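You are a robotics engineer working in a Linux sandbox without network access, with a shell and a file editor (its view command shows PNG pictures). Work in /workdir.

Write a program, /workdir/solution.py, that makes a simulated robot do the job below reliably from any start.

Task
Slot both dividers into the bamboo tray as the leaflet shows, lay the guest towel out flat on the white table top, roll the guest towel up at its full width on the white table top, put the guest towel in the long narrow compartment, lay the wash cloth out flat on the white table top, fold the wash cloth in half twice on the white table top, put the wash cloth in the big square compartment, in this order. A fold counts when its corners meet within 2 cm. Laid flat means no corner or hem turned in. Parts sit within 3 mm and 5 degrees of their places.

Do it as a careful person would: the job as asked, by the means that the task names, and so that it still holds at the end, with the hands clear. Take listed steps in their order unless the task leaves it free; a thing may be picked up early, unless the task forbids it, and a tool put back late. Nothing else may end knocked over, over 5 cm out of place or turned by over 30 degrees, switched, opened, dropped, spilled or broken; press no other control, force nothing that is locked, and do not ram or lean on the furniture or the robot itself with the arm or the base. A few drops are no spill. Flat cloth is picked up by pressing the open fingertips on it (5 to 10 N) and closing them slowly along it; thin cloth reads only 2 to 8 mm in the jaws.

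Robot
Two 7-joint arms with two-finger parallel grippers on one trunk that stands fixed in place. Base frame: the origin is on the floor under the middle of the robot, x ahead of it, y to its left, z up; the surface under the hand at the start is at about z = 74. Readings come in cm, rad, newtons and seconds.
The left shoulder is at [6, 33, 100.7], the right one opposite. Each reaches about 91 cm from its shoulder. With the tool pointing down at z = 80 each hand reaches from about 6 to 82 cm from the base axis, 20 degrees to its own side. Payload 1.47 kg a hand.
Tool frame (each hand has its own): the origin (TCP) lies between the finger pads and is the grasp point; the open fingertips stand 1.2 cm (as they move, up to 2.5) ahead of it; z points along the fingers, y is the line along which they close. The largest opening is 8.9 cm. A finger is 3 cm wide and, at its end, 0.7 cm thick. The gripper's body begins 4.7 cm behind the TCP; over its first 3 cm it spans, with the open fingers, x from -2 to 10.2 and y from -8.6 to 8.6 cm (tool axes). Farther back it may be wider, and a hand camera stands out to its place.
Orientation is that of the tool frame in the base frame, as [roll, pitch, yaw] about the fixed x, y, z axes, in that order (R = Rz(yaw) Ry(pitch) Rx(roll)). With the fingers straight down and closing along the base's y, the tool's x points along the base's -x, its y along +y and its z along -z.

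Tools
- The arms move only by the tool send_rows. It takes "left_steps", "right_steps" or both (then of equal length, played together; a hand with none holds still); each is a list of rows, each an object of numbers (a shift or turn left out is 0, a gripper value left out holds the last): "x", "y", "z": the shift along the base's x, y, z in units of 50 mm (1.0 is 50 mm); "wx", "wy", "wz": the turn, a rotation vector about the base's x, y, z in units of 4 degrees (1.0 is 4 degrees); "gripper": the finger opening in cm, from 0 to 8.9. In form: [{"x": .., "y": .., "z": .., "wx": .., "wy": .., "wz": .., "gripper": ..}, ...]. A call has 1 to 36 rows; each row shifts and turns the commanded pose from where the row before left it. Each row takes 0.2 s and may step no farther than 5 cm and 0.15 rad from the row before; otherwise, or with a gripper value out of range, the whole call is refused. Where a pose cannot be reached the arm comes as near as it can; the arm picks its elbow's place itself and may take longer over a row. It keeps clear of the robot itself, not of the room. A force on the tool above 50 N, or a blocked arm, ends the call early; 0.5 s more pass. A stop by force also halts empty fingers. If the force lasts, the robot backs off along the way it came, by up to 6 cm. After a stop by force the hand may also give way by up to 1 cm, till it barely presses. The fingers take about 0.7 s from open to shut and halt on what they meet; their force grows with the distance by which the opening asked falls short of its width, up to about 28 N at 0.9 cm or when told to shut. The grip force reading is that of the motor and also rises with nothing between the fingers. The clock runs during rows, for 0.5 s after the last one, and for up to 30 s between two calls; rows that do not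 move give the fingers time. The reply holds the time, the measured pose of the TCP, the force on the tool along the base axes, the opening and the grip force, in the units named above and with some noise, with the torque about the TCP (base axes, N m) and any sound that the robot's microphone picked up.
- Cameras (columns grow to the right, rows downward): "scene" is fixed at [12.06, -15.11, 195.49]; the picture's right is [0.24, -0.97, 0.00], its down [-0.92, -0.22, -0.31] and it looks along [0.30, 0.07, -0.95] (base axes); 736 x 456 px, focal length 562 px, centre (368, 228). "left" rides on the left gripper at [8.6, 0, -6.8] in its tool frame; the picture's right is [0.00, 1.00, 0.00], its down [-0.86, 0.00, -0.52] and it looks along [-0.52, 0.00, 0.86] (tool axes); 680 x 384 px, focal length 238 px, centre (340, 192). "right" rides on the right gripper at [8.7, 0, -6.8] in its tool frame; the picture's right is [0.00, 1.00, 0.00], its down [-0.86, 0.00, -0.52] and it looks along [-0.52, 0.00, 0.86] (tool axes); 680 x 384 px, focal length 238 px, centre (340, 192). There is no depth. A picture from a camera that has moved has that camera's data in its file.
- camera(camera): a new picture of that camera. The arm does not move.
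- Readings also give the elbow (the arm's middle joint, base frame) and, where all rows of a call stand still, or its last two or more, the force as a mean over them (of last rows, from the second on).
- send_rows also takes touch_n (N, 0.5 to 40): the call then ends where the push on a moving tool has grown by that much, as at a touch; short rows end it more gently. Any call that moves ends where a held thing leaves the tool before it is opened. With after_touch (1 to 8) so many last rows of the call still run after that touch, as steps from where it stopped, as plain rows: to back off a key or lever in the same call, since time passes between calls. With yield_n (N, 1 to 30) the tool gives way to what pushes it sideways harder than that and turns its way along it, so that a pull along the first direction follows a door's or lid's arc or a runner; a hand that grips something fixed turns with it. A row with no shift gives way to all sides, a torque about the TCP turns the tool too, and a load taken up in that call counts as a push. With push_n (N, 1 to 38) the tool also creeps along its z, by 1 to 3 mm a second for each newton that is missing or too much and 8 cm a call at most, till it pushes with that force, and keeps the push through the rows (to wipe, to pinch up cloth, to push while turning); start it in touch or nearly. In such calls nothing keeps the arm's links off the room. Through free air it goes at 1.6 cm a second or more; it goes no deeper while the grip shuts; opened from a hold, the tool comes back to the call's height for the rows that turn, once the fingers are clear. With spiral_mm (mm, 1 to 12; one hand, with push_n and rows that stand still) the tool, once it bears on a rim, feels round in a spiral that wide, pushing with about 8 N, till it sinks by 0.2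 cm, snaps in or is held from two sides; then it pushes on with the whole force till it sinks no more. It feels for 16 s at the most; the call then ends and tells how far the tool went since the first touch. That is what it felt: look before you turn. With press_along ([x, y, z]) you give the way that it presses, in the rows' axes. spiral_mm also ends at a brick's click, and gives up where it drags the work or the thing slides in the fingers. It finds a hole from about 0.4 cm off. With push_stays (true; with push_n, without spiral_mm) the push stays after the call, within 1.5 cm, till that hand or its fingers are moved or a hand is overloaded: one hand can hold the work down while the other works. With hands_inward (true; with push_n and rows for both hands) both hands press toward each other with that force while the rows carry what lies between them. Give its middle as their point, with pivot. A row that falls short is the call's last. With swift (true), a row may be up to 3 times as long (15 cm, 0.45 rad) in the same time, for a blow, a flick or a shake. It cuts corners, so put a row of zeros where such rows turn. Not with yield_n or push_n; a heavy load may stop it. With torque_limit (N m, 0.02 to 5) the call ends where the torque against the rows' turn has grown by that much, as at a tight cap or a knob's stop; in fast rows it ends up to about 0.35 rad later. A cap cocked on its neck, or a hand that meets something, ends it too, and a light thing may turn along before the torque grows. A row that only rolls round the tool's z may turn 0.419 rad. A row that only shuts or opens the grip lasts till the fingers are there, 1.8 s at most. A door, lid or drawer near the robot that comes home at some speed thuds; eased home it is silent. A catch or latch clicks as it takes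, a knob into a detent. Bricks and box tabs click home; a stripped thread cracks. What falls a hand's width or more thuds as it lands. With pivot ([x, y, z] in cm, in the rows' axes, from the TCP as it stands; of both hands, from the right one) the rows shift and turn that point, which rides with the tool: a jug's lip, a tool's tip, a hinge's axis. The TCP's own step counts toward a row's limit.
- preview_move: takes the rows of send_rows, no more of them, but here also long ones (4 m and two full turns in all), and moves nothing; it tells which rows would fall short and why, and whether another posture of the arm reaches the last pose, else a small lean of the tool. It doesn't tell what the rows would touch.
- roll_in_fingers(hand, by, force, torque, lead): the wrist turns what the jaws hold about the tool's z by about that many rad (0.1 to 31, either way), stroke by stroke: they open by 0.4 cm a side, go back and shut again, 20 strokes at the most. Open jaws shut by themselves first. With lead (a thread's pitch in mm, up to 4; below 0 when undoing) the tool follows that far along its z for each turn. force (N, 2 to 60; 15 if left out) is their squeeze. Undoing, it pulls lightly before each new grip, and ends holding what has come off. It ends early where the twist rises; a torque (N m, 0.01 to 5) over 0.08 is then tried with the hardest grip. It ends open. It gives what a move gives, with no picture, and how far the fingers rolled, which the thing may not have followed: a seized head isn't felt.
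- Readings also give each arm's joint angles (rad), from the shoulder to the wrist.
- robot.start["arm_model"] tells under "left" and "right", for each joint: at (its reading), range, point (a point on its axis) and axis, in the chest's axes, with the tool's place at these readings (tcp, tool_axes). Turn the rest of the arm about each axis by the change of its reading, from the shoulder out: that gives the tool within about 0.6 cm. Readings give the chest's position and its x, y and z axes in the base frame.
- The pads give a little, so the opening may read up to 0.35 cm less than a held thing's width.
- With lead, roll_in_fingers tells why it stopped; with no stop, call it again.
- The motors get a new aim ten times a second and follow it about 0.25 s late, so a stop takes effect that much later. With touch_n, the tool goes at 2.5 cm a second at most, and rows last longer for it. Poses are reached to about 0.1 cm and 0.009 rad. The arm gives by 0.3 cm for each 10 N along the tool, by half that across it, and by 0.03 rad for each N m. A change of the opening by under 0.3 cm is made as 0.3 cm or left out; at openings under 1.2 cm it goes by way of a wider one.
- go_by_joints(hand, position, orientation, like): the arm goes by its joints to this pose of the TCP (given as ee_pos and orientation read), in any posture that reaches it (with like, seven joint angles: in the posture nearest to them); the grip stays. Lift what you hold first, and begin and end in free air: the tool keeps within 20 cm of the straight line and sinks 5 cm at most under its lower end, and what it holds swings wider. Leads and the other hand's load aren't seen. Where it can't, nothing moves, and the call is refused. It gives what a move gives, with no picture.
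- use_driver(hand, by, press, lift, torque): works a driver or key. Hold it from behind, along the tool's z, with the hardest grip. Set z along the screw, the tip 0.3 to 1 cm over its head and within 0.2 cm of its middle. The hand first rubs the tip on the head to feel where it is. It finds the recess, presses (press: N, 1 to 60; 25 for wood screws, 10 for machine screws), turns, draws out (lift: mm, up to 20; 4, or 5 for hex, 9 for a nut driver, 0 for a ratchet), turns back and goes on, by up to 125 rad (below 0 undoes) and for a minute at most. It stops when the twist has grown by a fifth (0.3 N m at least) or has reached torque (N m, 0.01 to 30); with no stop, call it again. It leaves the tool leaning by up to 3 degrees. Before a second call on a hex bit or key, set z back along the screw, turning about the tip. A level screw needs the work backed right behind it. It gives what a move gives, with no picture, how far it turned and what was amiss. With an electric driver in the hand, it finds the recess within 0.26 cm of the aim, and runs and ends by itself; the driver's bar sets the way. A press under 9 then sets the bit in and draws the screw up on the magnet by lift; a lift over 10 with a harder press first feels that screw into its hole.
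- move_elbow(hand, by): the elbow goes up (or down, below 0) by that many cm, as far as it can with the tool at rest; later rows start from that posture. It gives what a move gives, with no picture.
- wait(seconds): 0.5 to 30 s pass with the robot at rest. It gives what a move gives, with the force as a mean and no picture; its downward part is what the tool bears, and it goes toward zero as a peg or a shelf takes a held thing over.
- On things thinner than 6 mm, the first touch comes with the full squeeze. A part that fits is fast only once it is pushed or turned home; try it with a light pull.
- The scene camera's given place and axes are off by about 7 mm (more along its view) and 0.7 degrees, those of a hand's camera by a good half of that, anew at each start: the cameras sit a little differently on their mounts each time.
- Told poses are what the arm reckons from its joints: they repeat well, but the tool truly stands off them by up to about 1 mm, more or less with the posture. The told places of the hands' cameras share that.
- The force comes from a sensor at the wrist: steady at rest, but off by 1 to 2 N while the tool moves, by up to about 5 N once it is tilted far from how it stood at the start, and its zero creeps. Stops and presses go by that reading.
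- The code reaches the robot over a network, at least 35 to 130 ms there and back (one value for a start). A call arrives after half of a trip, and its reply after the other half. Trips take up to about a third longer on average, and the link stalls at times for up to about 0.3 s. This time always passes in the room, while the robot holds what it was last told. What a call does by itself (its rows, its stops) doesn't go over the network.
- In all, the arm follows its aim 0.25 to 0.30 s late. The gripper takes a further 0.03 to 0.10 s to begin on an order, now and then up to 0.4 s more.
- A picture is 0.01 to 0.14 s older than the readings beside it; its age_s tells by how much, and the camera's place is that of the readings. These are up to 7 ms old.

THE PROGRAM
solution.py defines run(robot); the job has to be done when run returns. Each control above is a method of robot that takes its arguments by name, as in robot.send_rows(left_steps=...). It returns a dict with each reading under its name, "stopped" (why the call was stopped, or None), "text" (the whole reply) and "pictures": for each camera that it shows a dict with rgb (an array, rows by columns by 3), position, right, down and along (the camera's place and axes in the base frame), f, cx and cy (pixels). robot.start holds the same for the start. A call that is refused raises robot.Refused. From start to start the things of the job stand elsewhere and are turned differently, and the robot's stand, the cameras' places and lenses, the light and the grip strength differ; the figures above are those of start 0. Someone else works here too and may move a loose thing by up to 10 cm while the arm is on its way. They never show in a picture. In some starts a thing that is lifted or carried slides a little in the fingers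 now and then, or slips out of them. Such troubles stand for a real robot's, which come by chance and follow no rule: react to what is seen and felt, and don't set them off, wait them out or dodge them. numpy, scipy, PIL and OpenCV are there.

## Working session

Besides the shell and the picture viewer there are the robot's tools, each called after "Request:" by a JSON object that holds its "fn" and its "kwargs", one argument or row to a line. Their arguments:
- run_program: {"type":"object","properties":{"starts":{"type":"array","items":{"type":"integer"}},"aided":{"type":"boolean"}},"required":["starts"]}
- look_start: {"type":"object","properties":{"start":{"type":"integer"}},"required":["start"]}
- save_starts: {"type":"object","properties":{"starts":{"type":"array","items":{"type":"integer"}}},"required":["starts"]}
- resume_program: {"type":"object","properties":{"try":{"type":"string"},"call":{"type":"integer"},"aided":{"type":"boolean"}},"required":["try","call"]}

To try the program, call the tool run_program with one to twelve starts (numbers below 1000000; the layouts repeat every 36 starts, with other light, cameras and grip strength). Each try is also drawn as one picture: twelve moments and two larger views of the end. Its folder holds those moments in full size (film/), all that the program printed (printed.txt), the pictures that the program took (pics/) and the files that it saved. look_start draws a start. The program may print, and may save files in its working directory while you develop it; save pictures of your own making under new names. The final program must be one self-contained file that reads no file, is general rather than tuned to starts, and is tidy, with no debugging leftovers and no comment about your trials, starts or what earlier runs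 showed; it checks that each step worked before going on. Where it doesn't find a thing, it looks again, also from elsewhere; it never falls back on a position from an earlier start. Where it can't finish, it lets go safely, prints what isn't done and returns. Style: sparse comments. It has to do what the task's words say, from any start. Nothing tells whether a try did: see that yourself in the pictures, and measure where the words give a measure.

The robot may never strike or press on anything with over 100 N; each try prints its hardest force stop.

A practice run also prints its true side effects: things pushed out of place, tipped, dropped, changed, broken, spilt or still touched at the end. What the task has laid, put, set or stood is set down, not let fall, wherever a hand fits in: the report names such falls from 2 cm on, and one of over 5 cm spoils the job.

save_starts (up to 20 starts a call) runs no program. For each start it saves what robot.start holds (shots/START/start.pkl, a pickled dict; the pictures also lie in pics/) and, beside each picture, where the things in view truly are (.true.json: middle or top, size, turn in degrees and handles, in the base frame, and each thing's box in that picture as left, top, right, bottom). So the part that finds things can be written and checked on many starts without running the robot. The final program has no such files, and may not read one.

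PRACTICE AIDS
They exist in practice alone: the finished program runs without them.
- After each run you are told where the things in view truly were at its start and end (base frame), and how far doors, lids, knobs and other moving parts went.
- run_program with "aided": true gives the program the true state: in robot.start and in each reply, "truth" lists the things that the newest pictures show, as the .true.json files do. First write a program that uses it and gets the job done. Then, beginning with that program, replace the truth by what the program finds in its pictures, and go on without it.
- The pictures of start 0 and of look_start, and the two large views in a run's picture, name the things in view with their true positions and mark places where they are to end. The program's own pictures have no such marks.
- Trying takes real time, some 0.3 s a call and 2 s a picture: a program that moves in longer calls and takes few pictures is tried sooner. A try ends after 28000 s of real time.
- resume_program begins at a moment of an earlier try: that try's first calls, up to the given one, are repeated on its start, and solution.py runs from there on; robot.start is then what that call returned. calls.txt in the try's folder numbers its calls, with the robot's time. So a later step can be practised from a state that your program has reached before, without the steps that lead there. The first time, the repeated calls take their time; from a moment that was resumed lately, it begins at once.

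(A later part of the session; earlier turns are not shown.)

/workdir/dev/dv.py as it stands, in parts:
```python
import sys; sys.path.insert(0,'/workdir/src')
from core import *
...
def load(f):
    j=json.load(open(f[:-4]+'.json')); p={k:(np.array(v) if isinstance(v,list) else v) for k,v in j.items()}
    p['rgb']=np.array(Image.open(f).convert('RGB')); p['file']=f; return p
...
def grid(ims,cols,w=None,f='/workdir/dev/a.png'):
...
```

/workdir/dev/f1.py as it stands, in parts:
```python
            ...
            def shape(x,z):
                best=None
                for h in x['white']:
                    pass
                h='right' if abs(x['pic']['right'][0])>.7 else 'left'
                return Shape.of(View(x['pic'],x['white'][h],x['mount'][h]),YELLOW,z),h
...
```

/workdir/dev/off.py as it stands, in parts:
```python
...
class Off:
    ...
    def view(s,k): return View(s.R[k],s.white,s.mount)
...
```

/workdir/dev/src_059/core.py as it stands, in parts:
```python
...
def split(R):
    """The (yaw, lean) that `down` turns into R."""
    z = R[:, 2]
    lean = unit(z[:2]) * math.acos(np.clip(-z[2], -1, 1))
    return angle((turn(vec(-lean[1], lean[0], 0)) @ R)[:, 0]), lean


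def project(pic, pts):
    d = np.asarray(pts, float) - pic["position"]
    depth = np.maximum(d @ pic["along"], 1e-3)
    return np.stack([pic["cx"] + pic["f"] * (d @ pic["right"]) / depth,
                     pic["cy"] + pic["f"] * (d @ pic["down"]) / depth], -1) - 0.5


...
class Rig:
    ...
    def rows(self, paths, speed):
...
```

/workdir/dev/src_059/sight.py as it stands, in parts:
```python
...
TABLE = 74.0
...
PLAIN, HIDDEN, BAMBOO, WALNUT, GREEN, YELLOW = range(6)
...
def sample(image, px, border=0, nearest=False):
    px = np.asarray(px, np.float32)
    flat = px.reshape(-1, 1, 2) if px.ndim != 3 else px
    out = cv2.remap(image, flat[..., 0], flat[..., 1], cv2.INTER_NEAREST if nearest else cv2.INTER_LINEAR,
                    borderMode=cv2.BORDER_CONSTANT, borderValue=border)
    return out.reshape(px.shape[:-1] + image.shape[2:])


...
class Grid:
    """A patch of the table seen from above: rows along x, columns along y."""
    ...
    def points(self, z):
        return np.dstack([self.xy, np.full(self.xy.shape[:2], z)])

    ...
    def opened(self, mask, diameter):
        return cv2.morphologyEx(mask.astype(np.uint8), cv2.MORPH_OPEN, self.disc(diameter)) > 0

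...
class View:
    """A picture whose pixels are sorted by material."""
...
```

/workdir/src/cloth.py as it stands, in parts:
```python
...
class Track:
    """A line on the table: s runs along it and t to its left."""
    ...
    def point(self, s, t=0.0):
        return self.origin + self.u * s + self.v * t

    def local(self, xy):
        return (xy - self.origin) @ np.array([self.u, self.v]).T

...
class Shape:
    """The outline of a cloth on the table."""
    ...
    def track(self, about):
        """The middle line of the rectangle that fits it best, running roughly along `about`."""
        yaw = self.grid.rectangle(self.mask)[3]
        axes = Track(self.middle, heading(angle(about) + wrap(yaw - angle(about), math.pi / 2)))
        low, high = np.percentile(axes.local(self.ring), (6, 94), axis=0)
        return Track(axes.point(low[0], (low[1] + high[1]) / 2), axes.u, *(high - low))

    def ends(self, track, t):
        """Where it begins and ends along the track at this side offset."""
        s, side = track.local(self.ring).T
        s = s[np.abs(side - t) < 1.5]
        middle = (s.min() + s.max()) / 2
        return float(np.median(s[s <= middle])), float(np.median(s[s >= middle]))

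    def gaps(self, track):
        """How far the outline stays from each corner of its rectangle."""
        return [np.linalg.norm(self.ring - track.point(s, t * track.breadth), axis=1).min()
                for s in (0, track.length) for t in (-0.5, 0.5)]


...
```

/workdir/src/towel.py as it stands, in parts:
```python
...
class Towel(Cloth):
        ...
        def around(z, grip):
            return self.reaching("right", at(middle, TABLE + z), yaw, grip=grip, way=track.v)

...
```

View /workdir/dev/a.png

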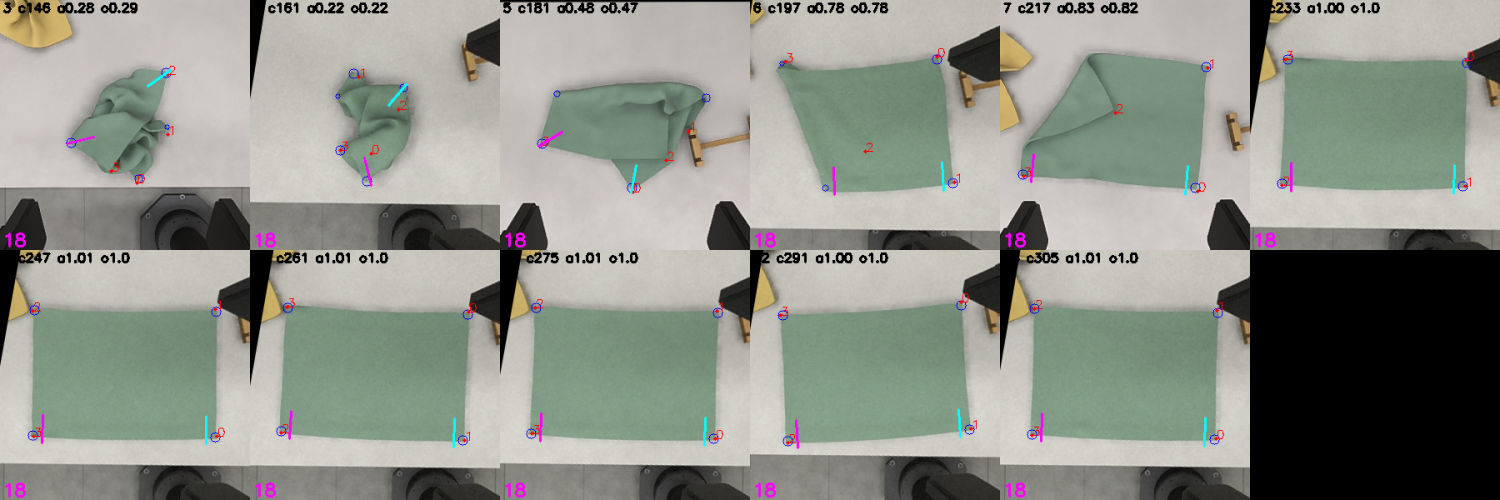

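```bash
cd /workdir && sed -n 1,110p src/sight.py; cat > dev/padchk.py <<'E'
import sys,glob,pickle,re; sys.path[:0]=['/workdir/src','/workdir/dev']
from wash import *
from dv import grid
np.set_printoptions(precision=1,suppress=True,linewidth=200,floatmode='fixed',sign=' ')
ims=[]
for f in sorted(glob.glob('/workdir/runs/060_start*/m*.pkl')):
    d=pickle.load(open(f,'rb'))
    if d['tag'] not in('fold','E1','E4'): continue
    v=View(d['top'],d['white'],d['mount']); sh=Shape.of(v,YELLOW,TABLE+1.3); tr=sh.track(LEFTWARD)
    k=20; S,Tt=np.meshgrid(np.arange(-2,16,1/k),np.arange(-9,9,1/k)); P=np.dstack([tr.origin[0]+S*tr.u[0]+Tt*tr.v[0],tr.origin[1]+S*tr.u[1]+Tt*tr.v[1],S*0+TABLE+1.8])
    im=sample(v.pic['rgb'],project(v.pic,P)); im=np.clip(im*(215/np.percentile(im,90)),0,255).astype(np.uint8)
    for i,q in enumerate(tr.local(d['stack'][:,:2])): cv2.circle(im,(int((q[0]+2)*k),int((q[1]+9)*k)),3,[(255,0,0),(0,160,0),(0,0,255),(0,0,0)][i],-1)
    cv2.putText(im,f"{f.split('start')[1][:-4]} {d['tag']} {d['max']:.1f}",(5,350),0,.7,(0,0,255),2); ims.append((d['max'],im))
ims.sort(key=lambda x:x[0]); grid([i for m,i in ims if m<4.2],7,220)
E
python3 dev/padchk.py
```

```text
from core import *

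# ---------------------------------------------------------------- seeing

TABLE = 74.0
TRAY = vec(30.8, 34.2, 4.5)
WALL = 0.6
LONG = vec(32.8, 0.6, 5.0)
SHORT = vec(19.3, 0.6, 5.0)
CROSS = vec(-5.0, 3.8)  # where the dividers meet, in the tray's frame
PLAIN, HIDDEN, BAMBOO, WALNUT, GREEN, YELLOW = range(6)


def remount(pic, mount):
    """The picture's camera, shifted by mount[:3] and turned by mount[3:] in its own axes."""
    axes = np.array([pic["right"], pic["down"], pic["along"]], float).T
    new = axes @ turn(mount[3:])
    return {**pic, "position": np.array(pic["position"]) + axes @ mount[:3],
            "right": new[:, 0], "down": new[:, 1], "along": new[:, 2]}


def sample(image, px, border=0, nearest=False):
    px = np.asarray(px, np.float32)
    flat = px.reshape(-1, 1, 2) if px.ndim != 3 else px
    out = cv2.remap(image, flat[..., 0], flat[..., 1], cv2.INTER_NEAREST if nearest else cv2.INTER_LINEAR,
                    borderMode=cv2.BORDER_CONSTANT, borderValue=border)
    return out.reshape(px.shape[:-1] + image.shape[2:])


def colours(rgb):
    """Per pixel: log red/green, log green/blue and log brightness."""
    f = np.log(cv2.GaussianBlur(rgb.astype(np.float32), (0, 0), 0.8) + 3)
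    return np.stack([f[..., 0] - f[..., 1], f[..., 1] - f[..., 2], f[..., 1]], -1)


class Grid:
    """A patch of the table seen from above: rows along x, columns along y."""

    def __init__(self, low, high, step):
        self.low, self.step = np.asarray(low, float), step
        self.xy = np.stack(np.meshgrid(np.arange(low[0], high[0], step), np.arange(low[1], high[1], step),
                                       indexing="ij"), -1)

    def points(self, z):
        return np.dstack([self.xy, np.full(self.xy.shape[:2], z)])

    @classmethod
    def around(cls, xy, radius, step):
        return cls(xy[:2] - radius, xy[:2] + radius, step)

    def cell(self, xy):
        return ((np.asarray(xy) - self.low) / self.step)[..., ::-1]

    def disc(self, diameter):
        n = int(diameter / self.step) | 1
        return cv2.getStructuringElement(cv2.MORPH_ELLIPSE, (n, n))

    def opened(self, mask, diameter):
        return cv2.morphologyEx(mask.astype(np.uint8), cv2.MORPH_OPEN, self.disc(diameter)) > 0

    def closed(self, mask, diameter):
        return cv2.morphologyEx(mask.astype(np.uint8), cv2.MORPH_CLOSE, self.disc(diameter)) > 0

    def area(self, mask):
        return float(mask.sum()) * self.step ** 2

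    def pieces(self, mask, least):
        labels, count = ndimage.label(mask, np.ones((3, 3)))
        sizes = np.bincount(labels.ravel())[1:] * self.step ** 2
        return [labels == k + 1 for k in np.argsort(-sizes) if sizes[k] >= least]

    def rectangle(self, mask):
        """Middle, length, breadth and heading of the smallest rectangle round the mask."""
        c, (a, b), degrees = cv2.minAreaRect(self.xy[mask].astype(np.float32))
        return vec(*c), max(a, b), min(a, b), math.radians(degrees + (0 if a >= b else 90))


WHOLE = Grid((15, -100), (115, 85), 0.3)


def white_of(pic):
    spots = project(pic, Grid((45, -60), (90, 45), 1.5).points(TABLE))
    seen = sample(colours(pic["rgb"]), spots).reshape(-1, 3)
    return np.median(seen[seen[:, 2] > 4], 0)[:2]


class View:
    """A picture whose pixels are sorted by material."""

    def __init__(self, pic, white, mount):
        self.raw, self.pic = pic, remount(pic, mount)
        c = colours(pic["rgb"])
        a, b, self.light = c[..., 0] - white[0], c[..., 1] - white[1], c[..., 2]
        self.tint = np.hypot(a, b)
        self.level = np.percentile(self.light[self.tint < 0.1], 80)
        rgb = cv2.GaussianBlur(pic["rgb"].astype(np.float32), (0, 0), 0.6)
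        self.warmth = rgb[..., 0] - rgb[..., 2] * np.float32(math.exp(white.sum()))
        self.shade = -rgb[..., 1]
        kind = np.full(a.shape, PLAIN, np.uint8)
        kind[self.light < self.level - 1.0] = HIDDEN
        lit = c[..., 2] + np.maximum(a, 0) > self.level - 1.75
        kind[lit & (self.tint > 0.21) & (a > 0) & (b > 0)] = BAMBOO
        kind[lit & (a > 0.14) & (b > 0.04) & (b < np.maximum(2 * a - 0.19, 1.05 * a))] = WALNUT
        kind[lit & (b > 0.22) & (a < 0.39 * b)] = YELLOW
        kind[lit & (a < -0.1) & (b > -0.02) & (b < -1.5 * a)] = GREEN
        self.kind = kind

    def kinds(self, pts):
        return sample(self.kind, project(self.pic, pts), HIDDEN, nearest=True)
```

View /workdir/dev/a.png

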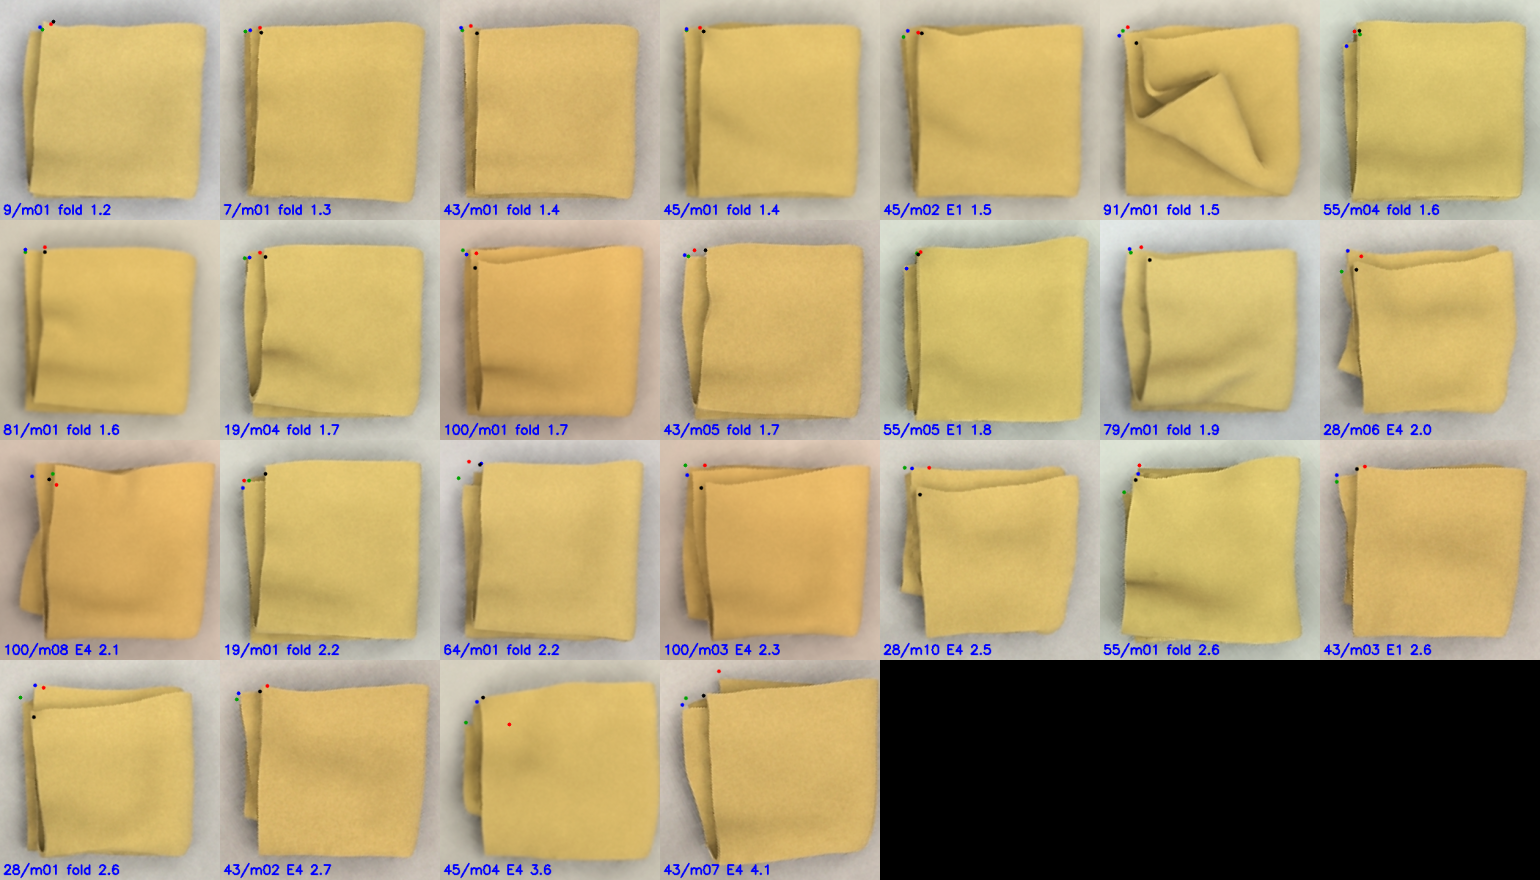

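```bash
cd /workdir && cat > dev/padchk.py <<'E'
import sys,glob,pickle,re; sys.path[:0]=['/workdir/src','/workdir/dev']
from wash import *
from dv import grid as mosaic
np.set_printoptions(precision=1,suppress=True,linewidth=200,floatmode='fixed',sign=' ')
def top_face(view,shape,z,thr):
    grid=shape.grid
    light=cv2.GaussianBlur(sample(view.light,project(view.pic,grid.points(z))),(0,0),0.1/grid.step)
    slope=np.hypot(*np.gradient(light,grid.step))
    pieces=grid.pieces(grid.opened(shape.mask&(slope<thr),2.0),30)
    return (Shape(grid,ndimage.binary_fill_holes(pieces[0])) if pieces else None),slope
ims=[];rows=[]
for f in sorted(glob.glob('/workdir/runs/060_start*/m*.pkl')):
    d=pickle.load(open(f,'rb'))
    if d['tag'] not in('fold','E1','E4') and not (len(sys.argv)>2): continue
    z=TABLE+1.6
    v=View(d['top'],d['white'],d['mount']); sh=Shape.of(v,YELLOW,z); sh=Shape.of(v,YELLOW,z,Grid.around(sh.middle,14,.1)); tr=sh.track(LEFTWARD)
    face,slope=top_face(v,sh,z,float(sys.argv[1]))
    a,b=sh.ends(tr,-4); c,e=face.ends(tr,-3.5); tr2=Track(tr.point(0,0),tr.v); a2,b2=sh.ends(tr2,-3); c2,e2=face.ends(tr2,-4)
    loc=tr.local(d['stack'][:,:2]); loc[:,0]-=loc[:,0].min(); loc[:,1]-=loc[:,1].min()
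    rows.append((d['max'],f"{f.split('start')[1][:-4]:8s} {d['tag']:5s} {d['max']:.1f} s{loc[:,0]} t{loc[:,1]} | L {b-a:.1f} top {e-c:.1f} s4 {c-a:.1f} s1 {b-a+e-c-25.3:.1f} | B {b2-a2:.1f} t4 {c2-a2:.1f} area {face.area:.0f} {sh.area:.0f} gap {sh.gaps(tr)[0]:.1f}"))
    im=np.clip(np.dstack([slope*600]*3),0,255).astype(np.uint8); im[face.mask,1]=120; im=np.ascontiguousarray(im[::-1,::-1])
    cv2.putText(im,f"{f.split('start')[1][:-4]} {d['tag']} {d['max']:.1f}",(5,20),0,.6,(255,0,255),2); ims.append((d['max'],im))
ims.sort(key=lambda x:x[0]); mosaic([i for m,i in ims if m<4.2][:28],7,200)
for m,r in sorted(rows): print(r)
E
python3 dev/padchk.py 0.13
```

```text
9/m01    fold  1.2 s[ 0.9  0.2  0.0  1.1] t[ 0.2  0.6  0.5  0.0] | L 14.7 top 12.8 s4 1.4 s1 2.1 | B 14.1 t4 0.2 area 176 205 gap 1.0
7/m01    fold  1.3 s[ 1.2  0.0  0.4  1.3] t[ 0.0  0.3  0.2  0.4] | L 14.6 top 12.8 s4 1.4 s1 2.1 | B 14.0 t4 0.2 area 176 205 gap 0.7
43/m01   fold  1.4 s[ 0.8  0.1  0.0  1.3] t[ 0.0  0.3  0.1  0.6] | L 14.1 top 12.3 s4 1.4 s1 1.1 | B 13.9 t4 0.2 area 165 199 gap 0.3
45/m01   fold  1.4 s[ 1.1  0.0  0.0  1.4] t[ 0.0  0.2  0.1  0.3] | L 14.4 top 12.2 s4 1.7 s1 1.3 | B 14.2 t4 0.7 area 164 203 gap 0.5
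45/m02   E1    1.5 s[ 1.2  0.0  0.4  1.5] t[ 0.2  0.5  0.0  0.2] | L 14.6 top 12.7 s4 1.6 s1 2.0 | B 13.9 t4 0.9 area 167 200 gap 0.4
91/m01   fold  1.5 s[ 0.7  0.3  0.0  1.4] t[ 0.0  0.3  0.7  1.3] | L 14.2 top 9.6 s4 4.1 s1 -1.5 | B 13.7 t4 1.1 area 65 199 gap 0.7
55/m04   fold  1.6 s[ 0.7  1.1  0.0  1.1] t[ 0.0  0.3  1.2  0.0] | L 14.8 top 12.9 s4 1.6 s1 2.5 | B 14.7 t4 0.2 area 178 213 gap 1.1
81/m01   fold  1.6 s[ 1.6  0.0  0.0  1.6] t[ 0.0  0.4  0.2  0.4] | L 14.0 top 11.7 s4 1.8 s1 0.4 | B 13.4 t4 0.2 area 149 185 gap 0.3
19/m04   fold  1.7 s[ 1.2  0.0  0.4  1.7] t[ 0.0  0.5  0.4  0.3] | L 14.5 top 12.3 s4 1.9 s1 1.5 | B 14.1 t4 0.1 area 156 202 gap 0.9
100/m01  fold  1.7 s[ 1.1  0.0  0.3  1.0] t[ 0.2  0.0  0.3  1.4] | L 14.6 top 12.8 s4 1.5 s1 2.1 | B 13.8 t4 1.5 area 150 199 gap 0.5
43/m05   fold  1.7 s[ 0.8  0.3  0.0  1.7] t[ 0.0  0.5  0.4  0.0] | L 14.6 top 11.9 s4 2.3 s1 1.2 | B 14.1 t4 0.0 area 160 205 gap 1.2
55/m05   E1    1.8 s[ 1.1  0.8  0.0  1.0] t[ 0.0  0.1  1.3  0.2] | L 14.8 top 12.9 s4 1.5 s1 2.4 | B 14.2 t4 0.2 area 183 213 gap 1.4
79/m01   fold  1.9 s[ 0.9  0.1  0.0  1.6] t[ 0.0  0.4  0.1  1.1] | L 14.1 top 11.5 s4 2.2 s1 0.4 | B 12.9 t4 0.8 area 110 184 gap 0.4
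28/m06   E4    2.0 s[ 1.6  0.0  0.5  1.2] t[ 0.5  1.7  0.0  1.6] | L 13.9 top 12.1 s4 1.5 s1 0.7 | B 13.0 t4 1.5 area 140 178 gap 0.3
100/m08  E4    2.1 s[ 2.0  1.7  0.0  1.4] t[ 0.9  0.0  0.2  0.4] | L 14.3 top 12.2 s4 1.6 s1 1.2 | B 14.3 t4 1.6 area 161 204 gap 1.0
19/m01   fold  2.2 s[ 0.1  0.5  0.0  1.9] t[ 0.5  0.5  1.1  0.0] | L 14.5 top 12.0 s4 2.1 s1 1.3 | B 14.6 t4 0.1 area 169 207 gap 1.4
64/m01   fold  2.2 s[ 0.8  0.0  1.8  1.7] t[ 0.0  1.3  0.1  0.2] | L 14.6 top 12.3 s4 1.8 s1 1.6 | B 14.3 t4 0.2 area 167 206 gap 1.3
100/m03  E4    2.3 s[ 1.6  0.0  0.2  1.3] t[ 0.0  0.0  0.9  1.9] | L 14.9 top 12.6 s4 1.9 s1 2.2 | B 14.1 t4 1.7 area 153 204 gap 0.6
28/m10   E4    2.5 s[ 2.0  0.0  0.6  1.2] t[ 0.0  0.0  0.0  2.2] | L 14.1 top 10.7 s4 3.1 s1 -0.5 | B 13.6 t4 2.1 area 139 183 gap 0.6
55/m01   fold  2.6 s[ 1.3  0.0  1.2  1.0] t[ 0.0  2.2  0.7  1.2] | L 14.2 top 13.1 s4 0.7 s1 2.1 | B 14.1 t4 0.9 area 148 206 gap 1.5
43/m03   E1    2.6 s[ 2.3  0.0  0.0  1.6] t[ 0.0  1.2  0.7  0.2] | L 15.0 top 13.0 s4 1.6 s1 2.8 | B 13.7 t4 0.3 area 172 199 gap 0.9
28/m01   fold  2.6 s[ 1.9  0.0  1.2  1.1] t[ 0.2  1.0  0.0  2.6] | L 13.9 top 11.3 s4 2.3 s1 -0.1 | B 13.9 t4 2.0 area 143 188 gap 1.0
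43/m02   E4    2.7 s[ 2.5  0.0  0.1  1.9] t[ 0.0  1.1  0.6  0.5] | L 15.1 top 12.9 s4 1.9 s1 2.7 | B 13.5 t4 0.3 area 171 201 gap 0.6
45/m04   E4    3.6 s[ 3.6  0.0  0.9  1.4] t[ 2.2  2.0  0.3  0.0] | L 15.3 top 13.7 s4 1.3 s1 3.7 | B 13.2 t4 0.0 area 191 216 gap 2.0
43/m07   E4    4.1 s[ 3.0  0.3  0.0  1.8] t[ 0.0  2.2  2.8  2.0] | L 15.9 top 13.1 s4 2.4 s1 3.7 | B 13.9 t4 0.9 area 174 217 gap 2.0
45/m06   E1    4.7 s[ 4.4  0.0  0.9  1.1] t[ 0.7  2.4  0.3  0.0] | L 16.1 top 14.8 s4 1.1 s1 5.6 | B 14.0 t4 0.2 area 202 220 gap 0.9
100/m11  E4    6.0 s[ 4.4  0.0  0.3  1.6] t[ 0.0  3.9  4.4  4.2] | L 14.4 top 11.6 s4 2.3 s1 0.7 | B 12.5 t4 1.0 area 166 219 gap 3.4
55/m03   E4    7.8 s[ 5.4  0.0  1.5  1.2] t[ 0.0  5.6  3.1  3.1] | L 15.8 top 15.0 s4 0.5 s1 5.6 | B 14.0 t4 0.2 area 185 238 gap 2.7
```

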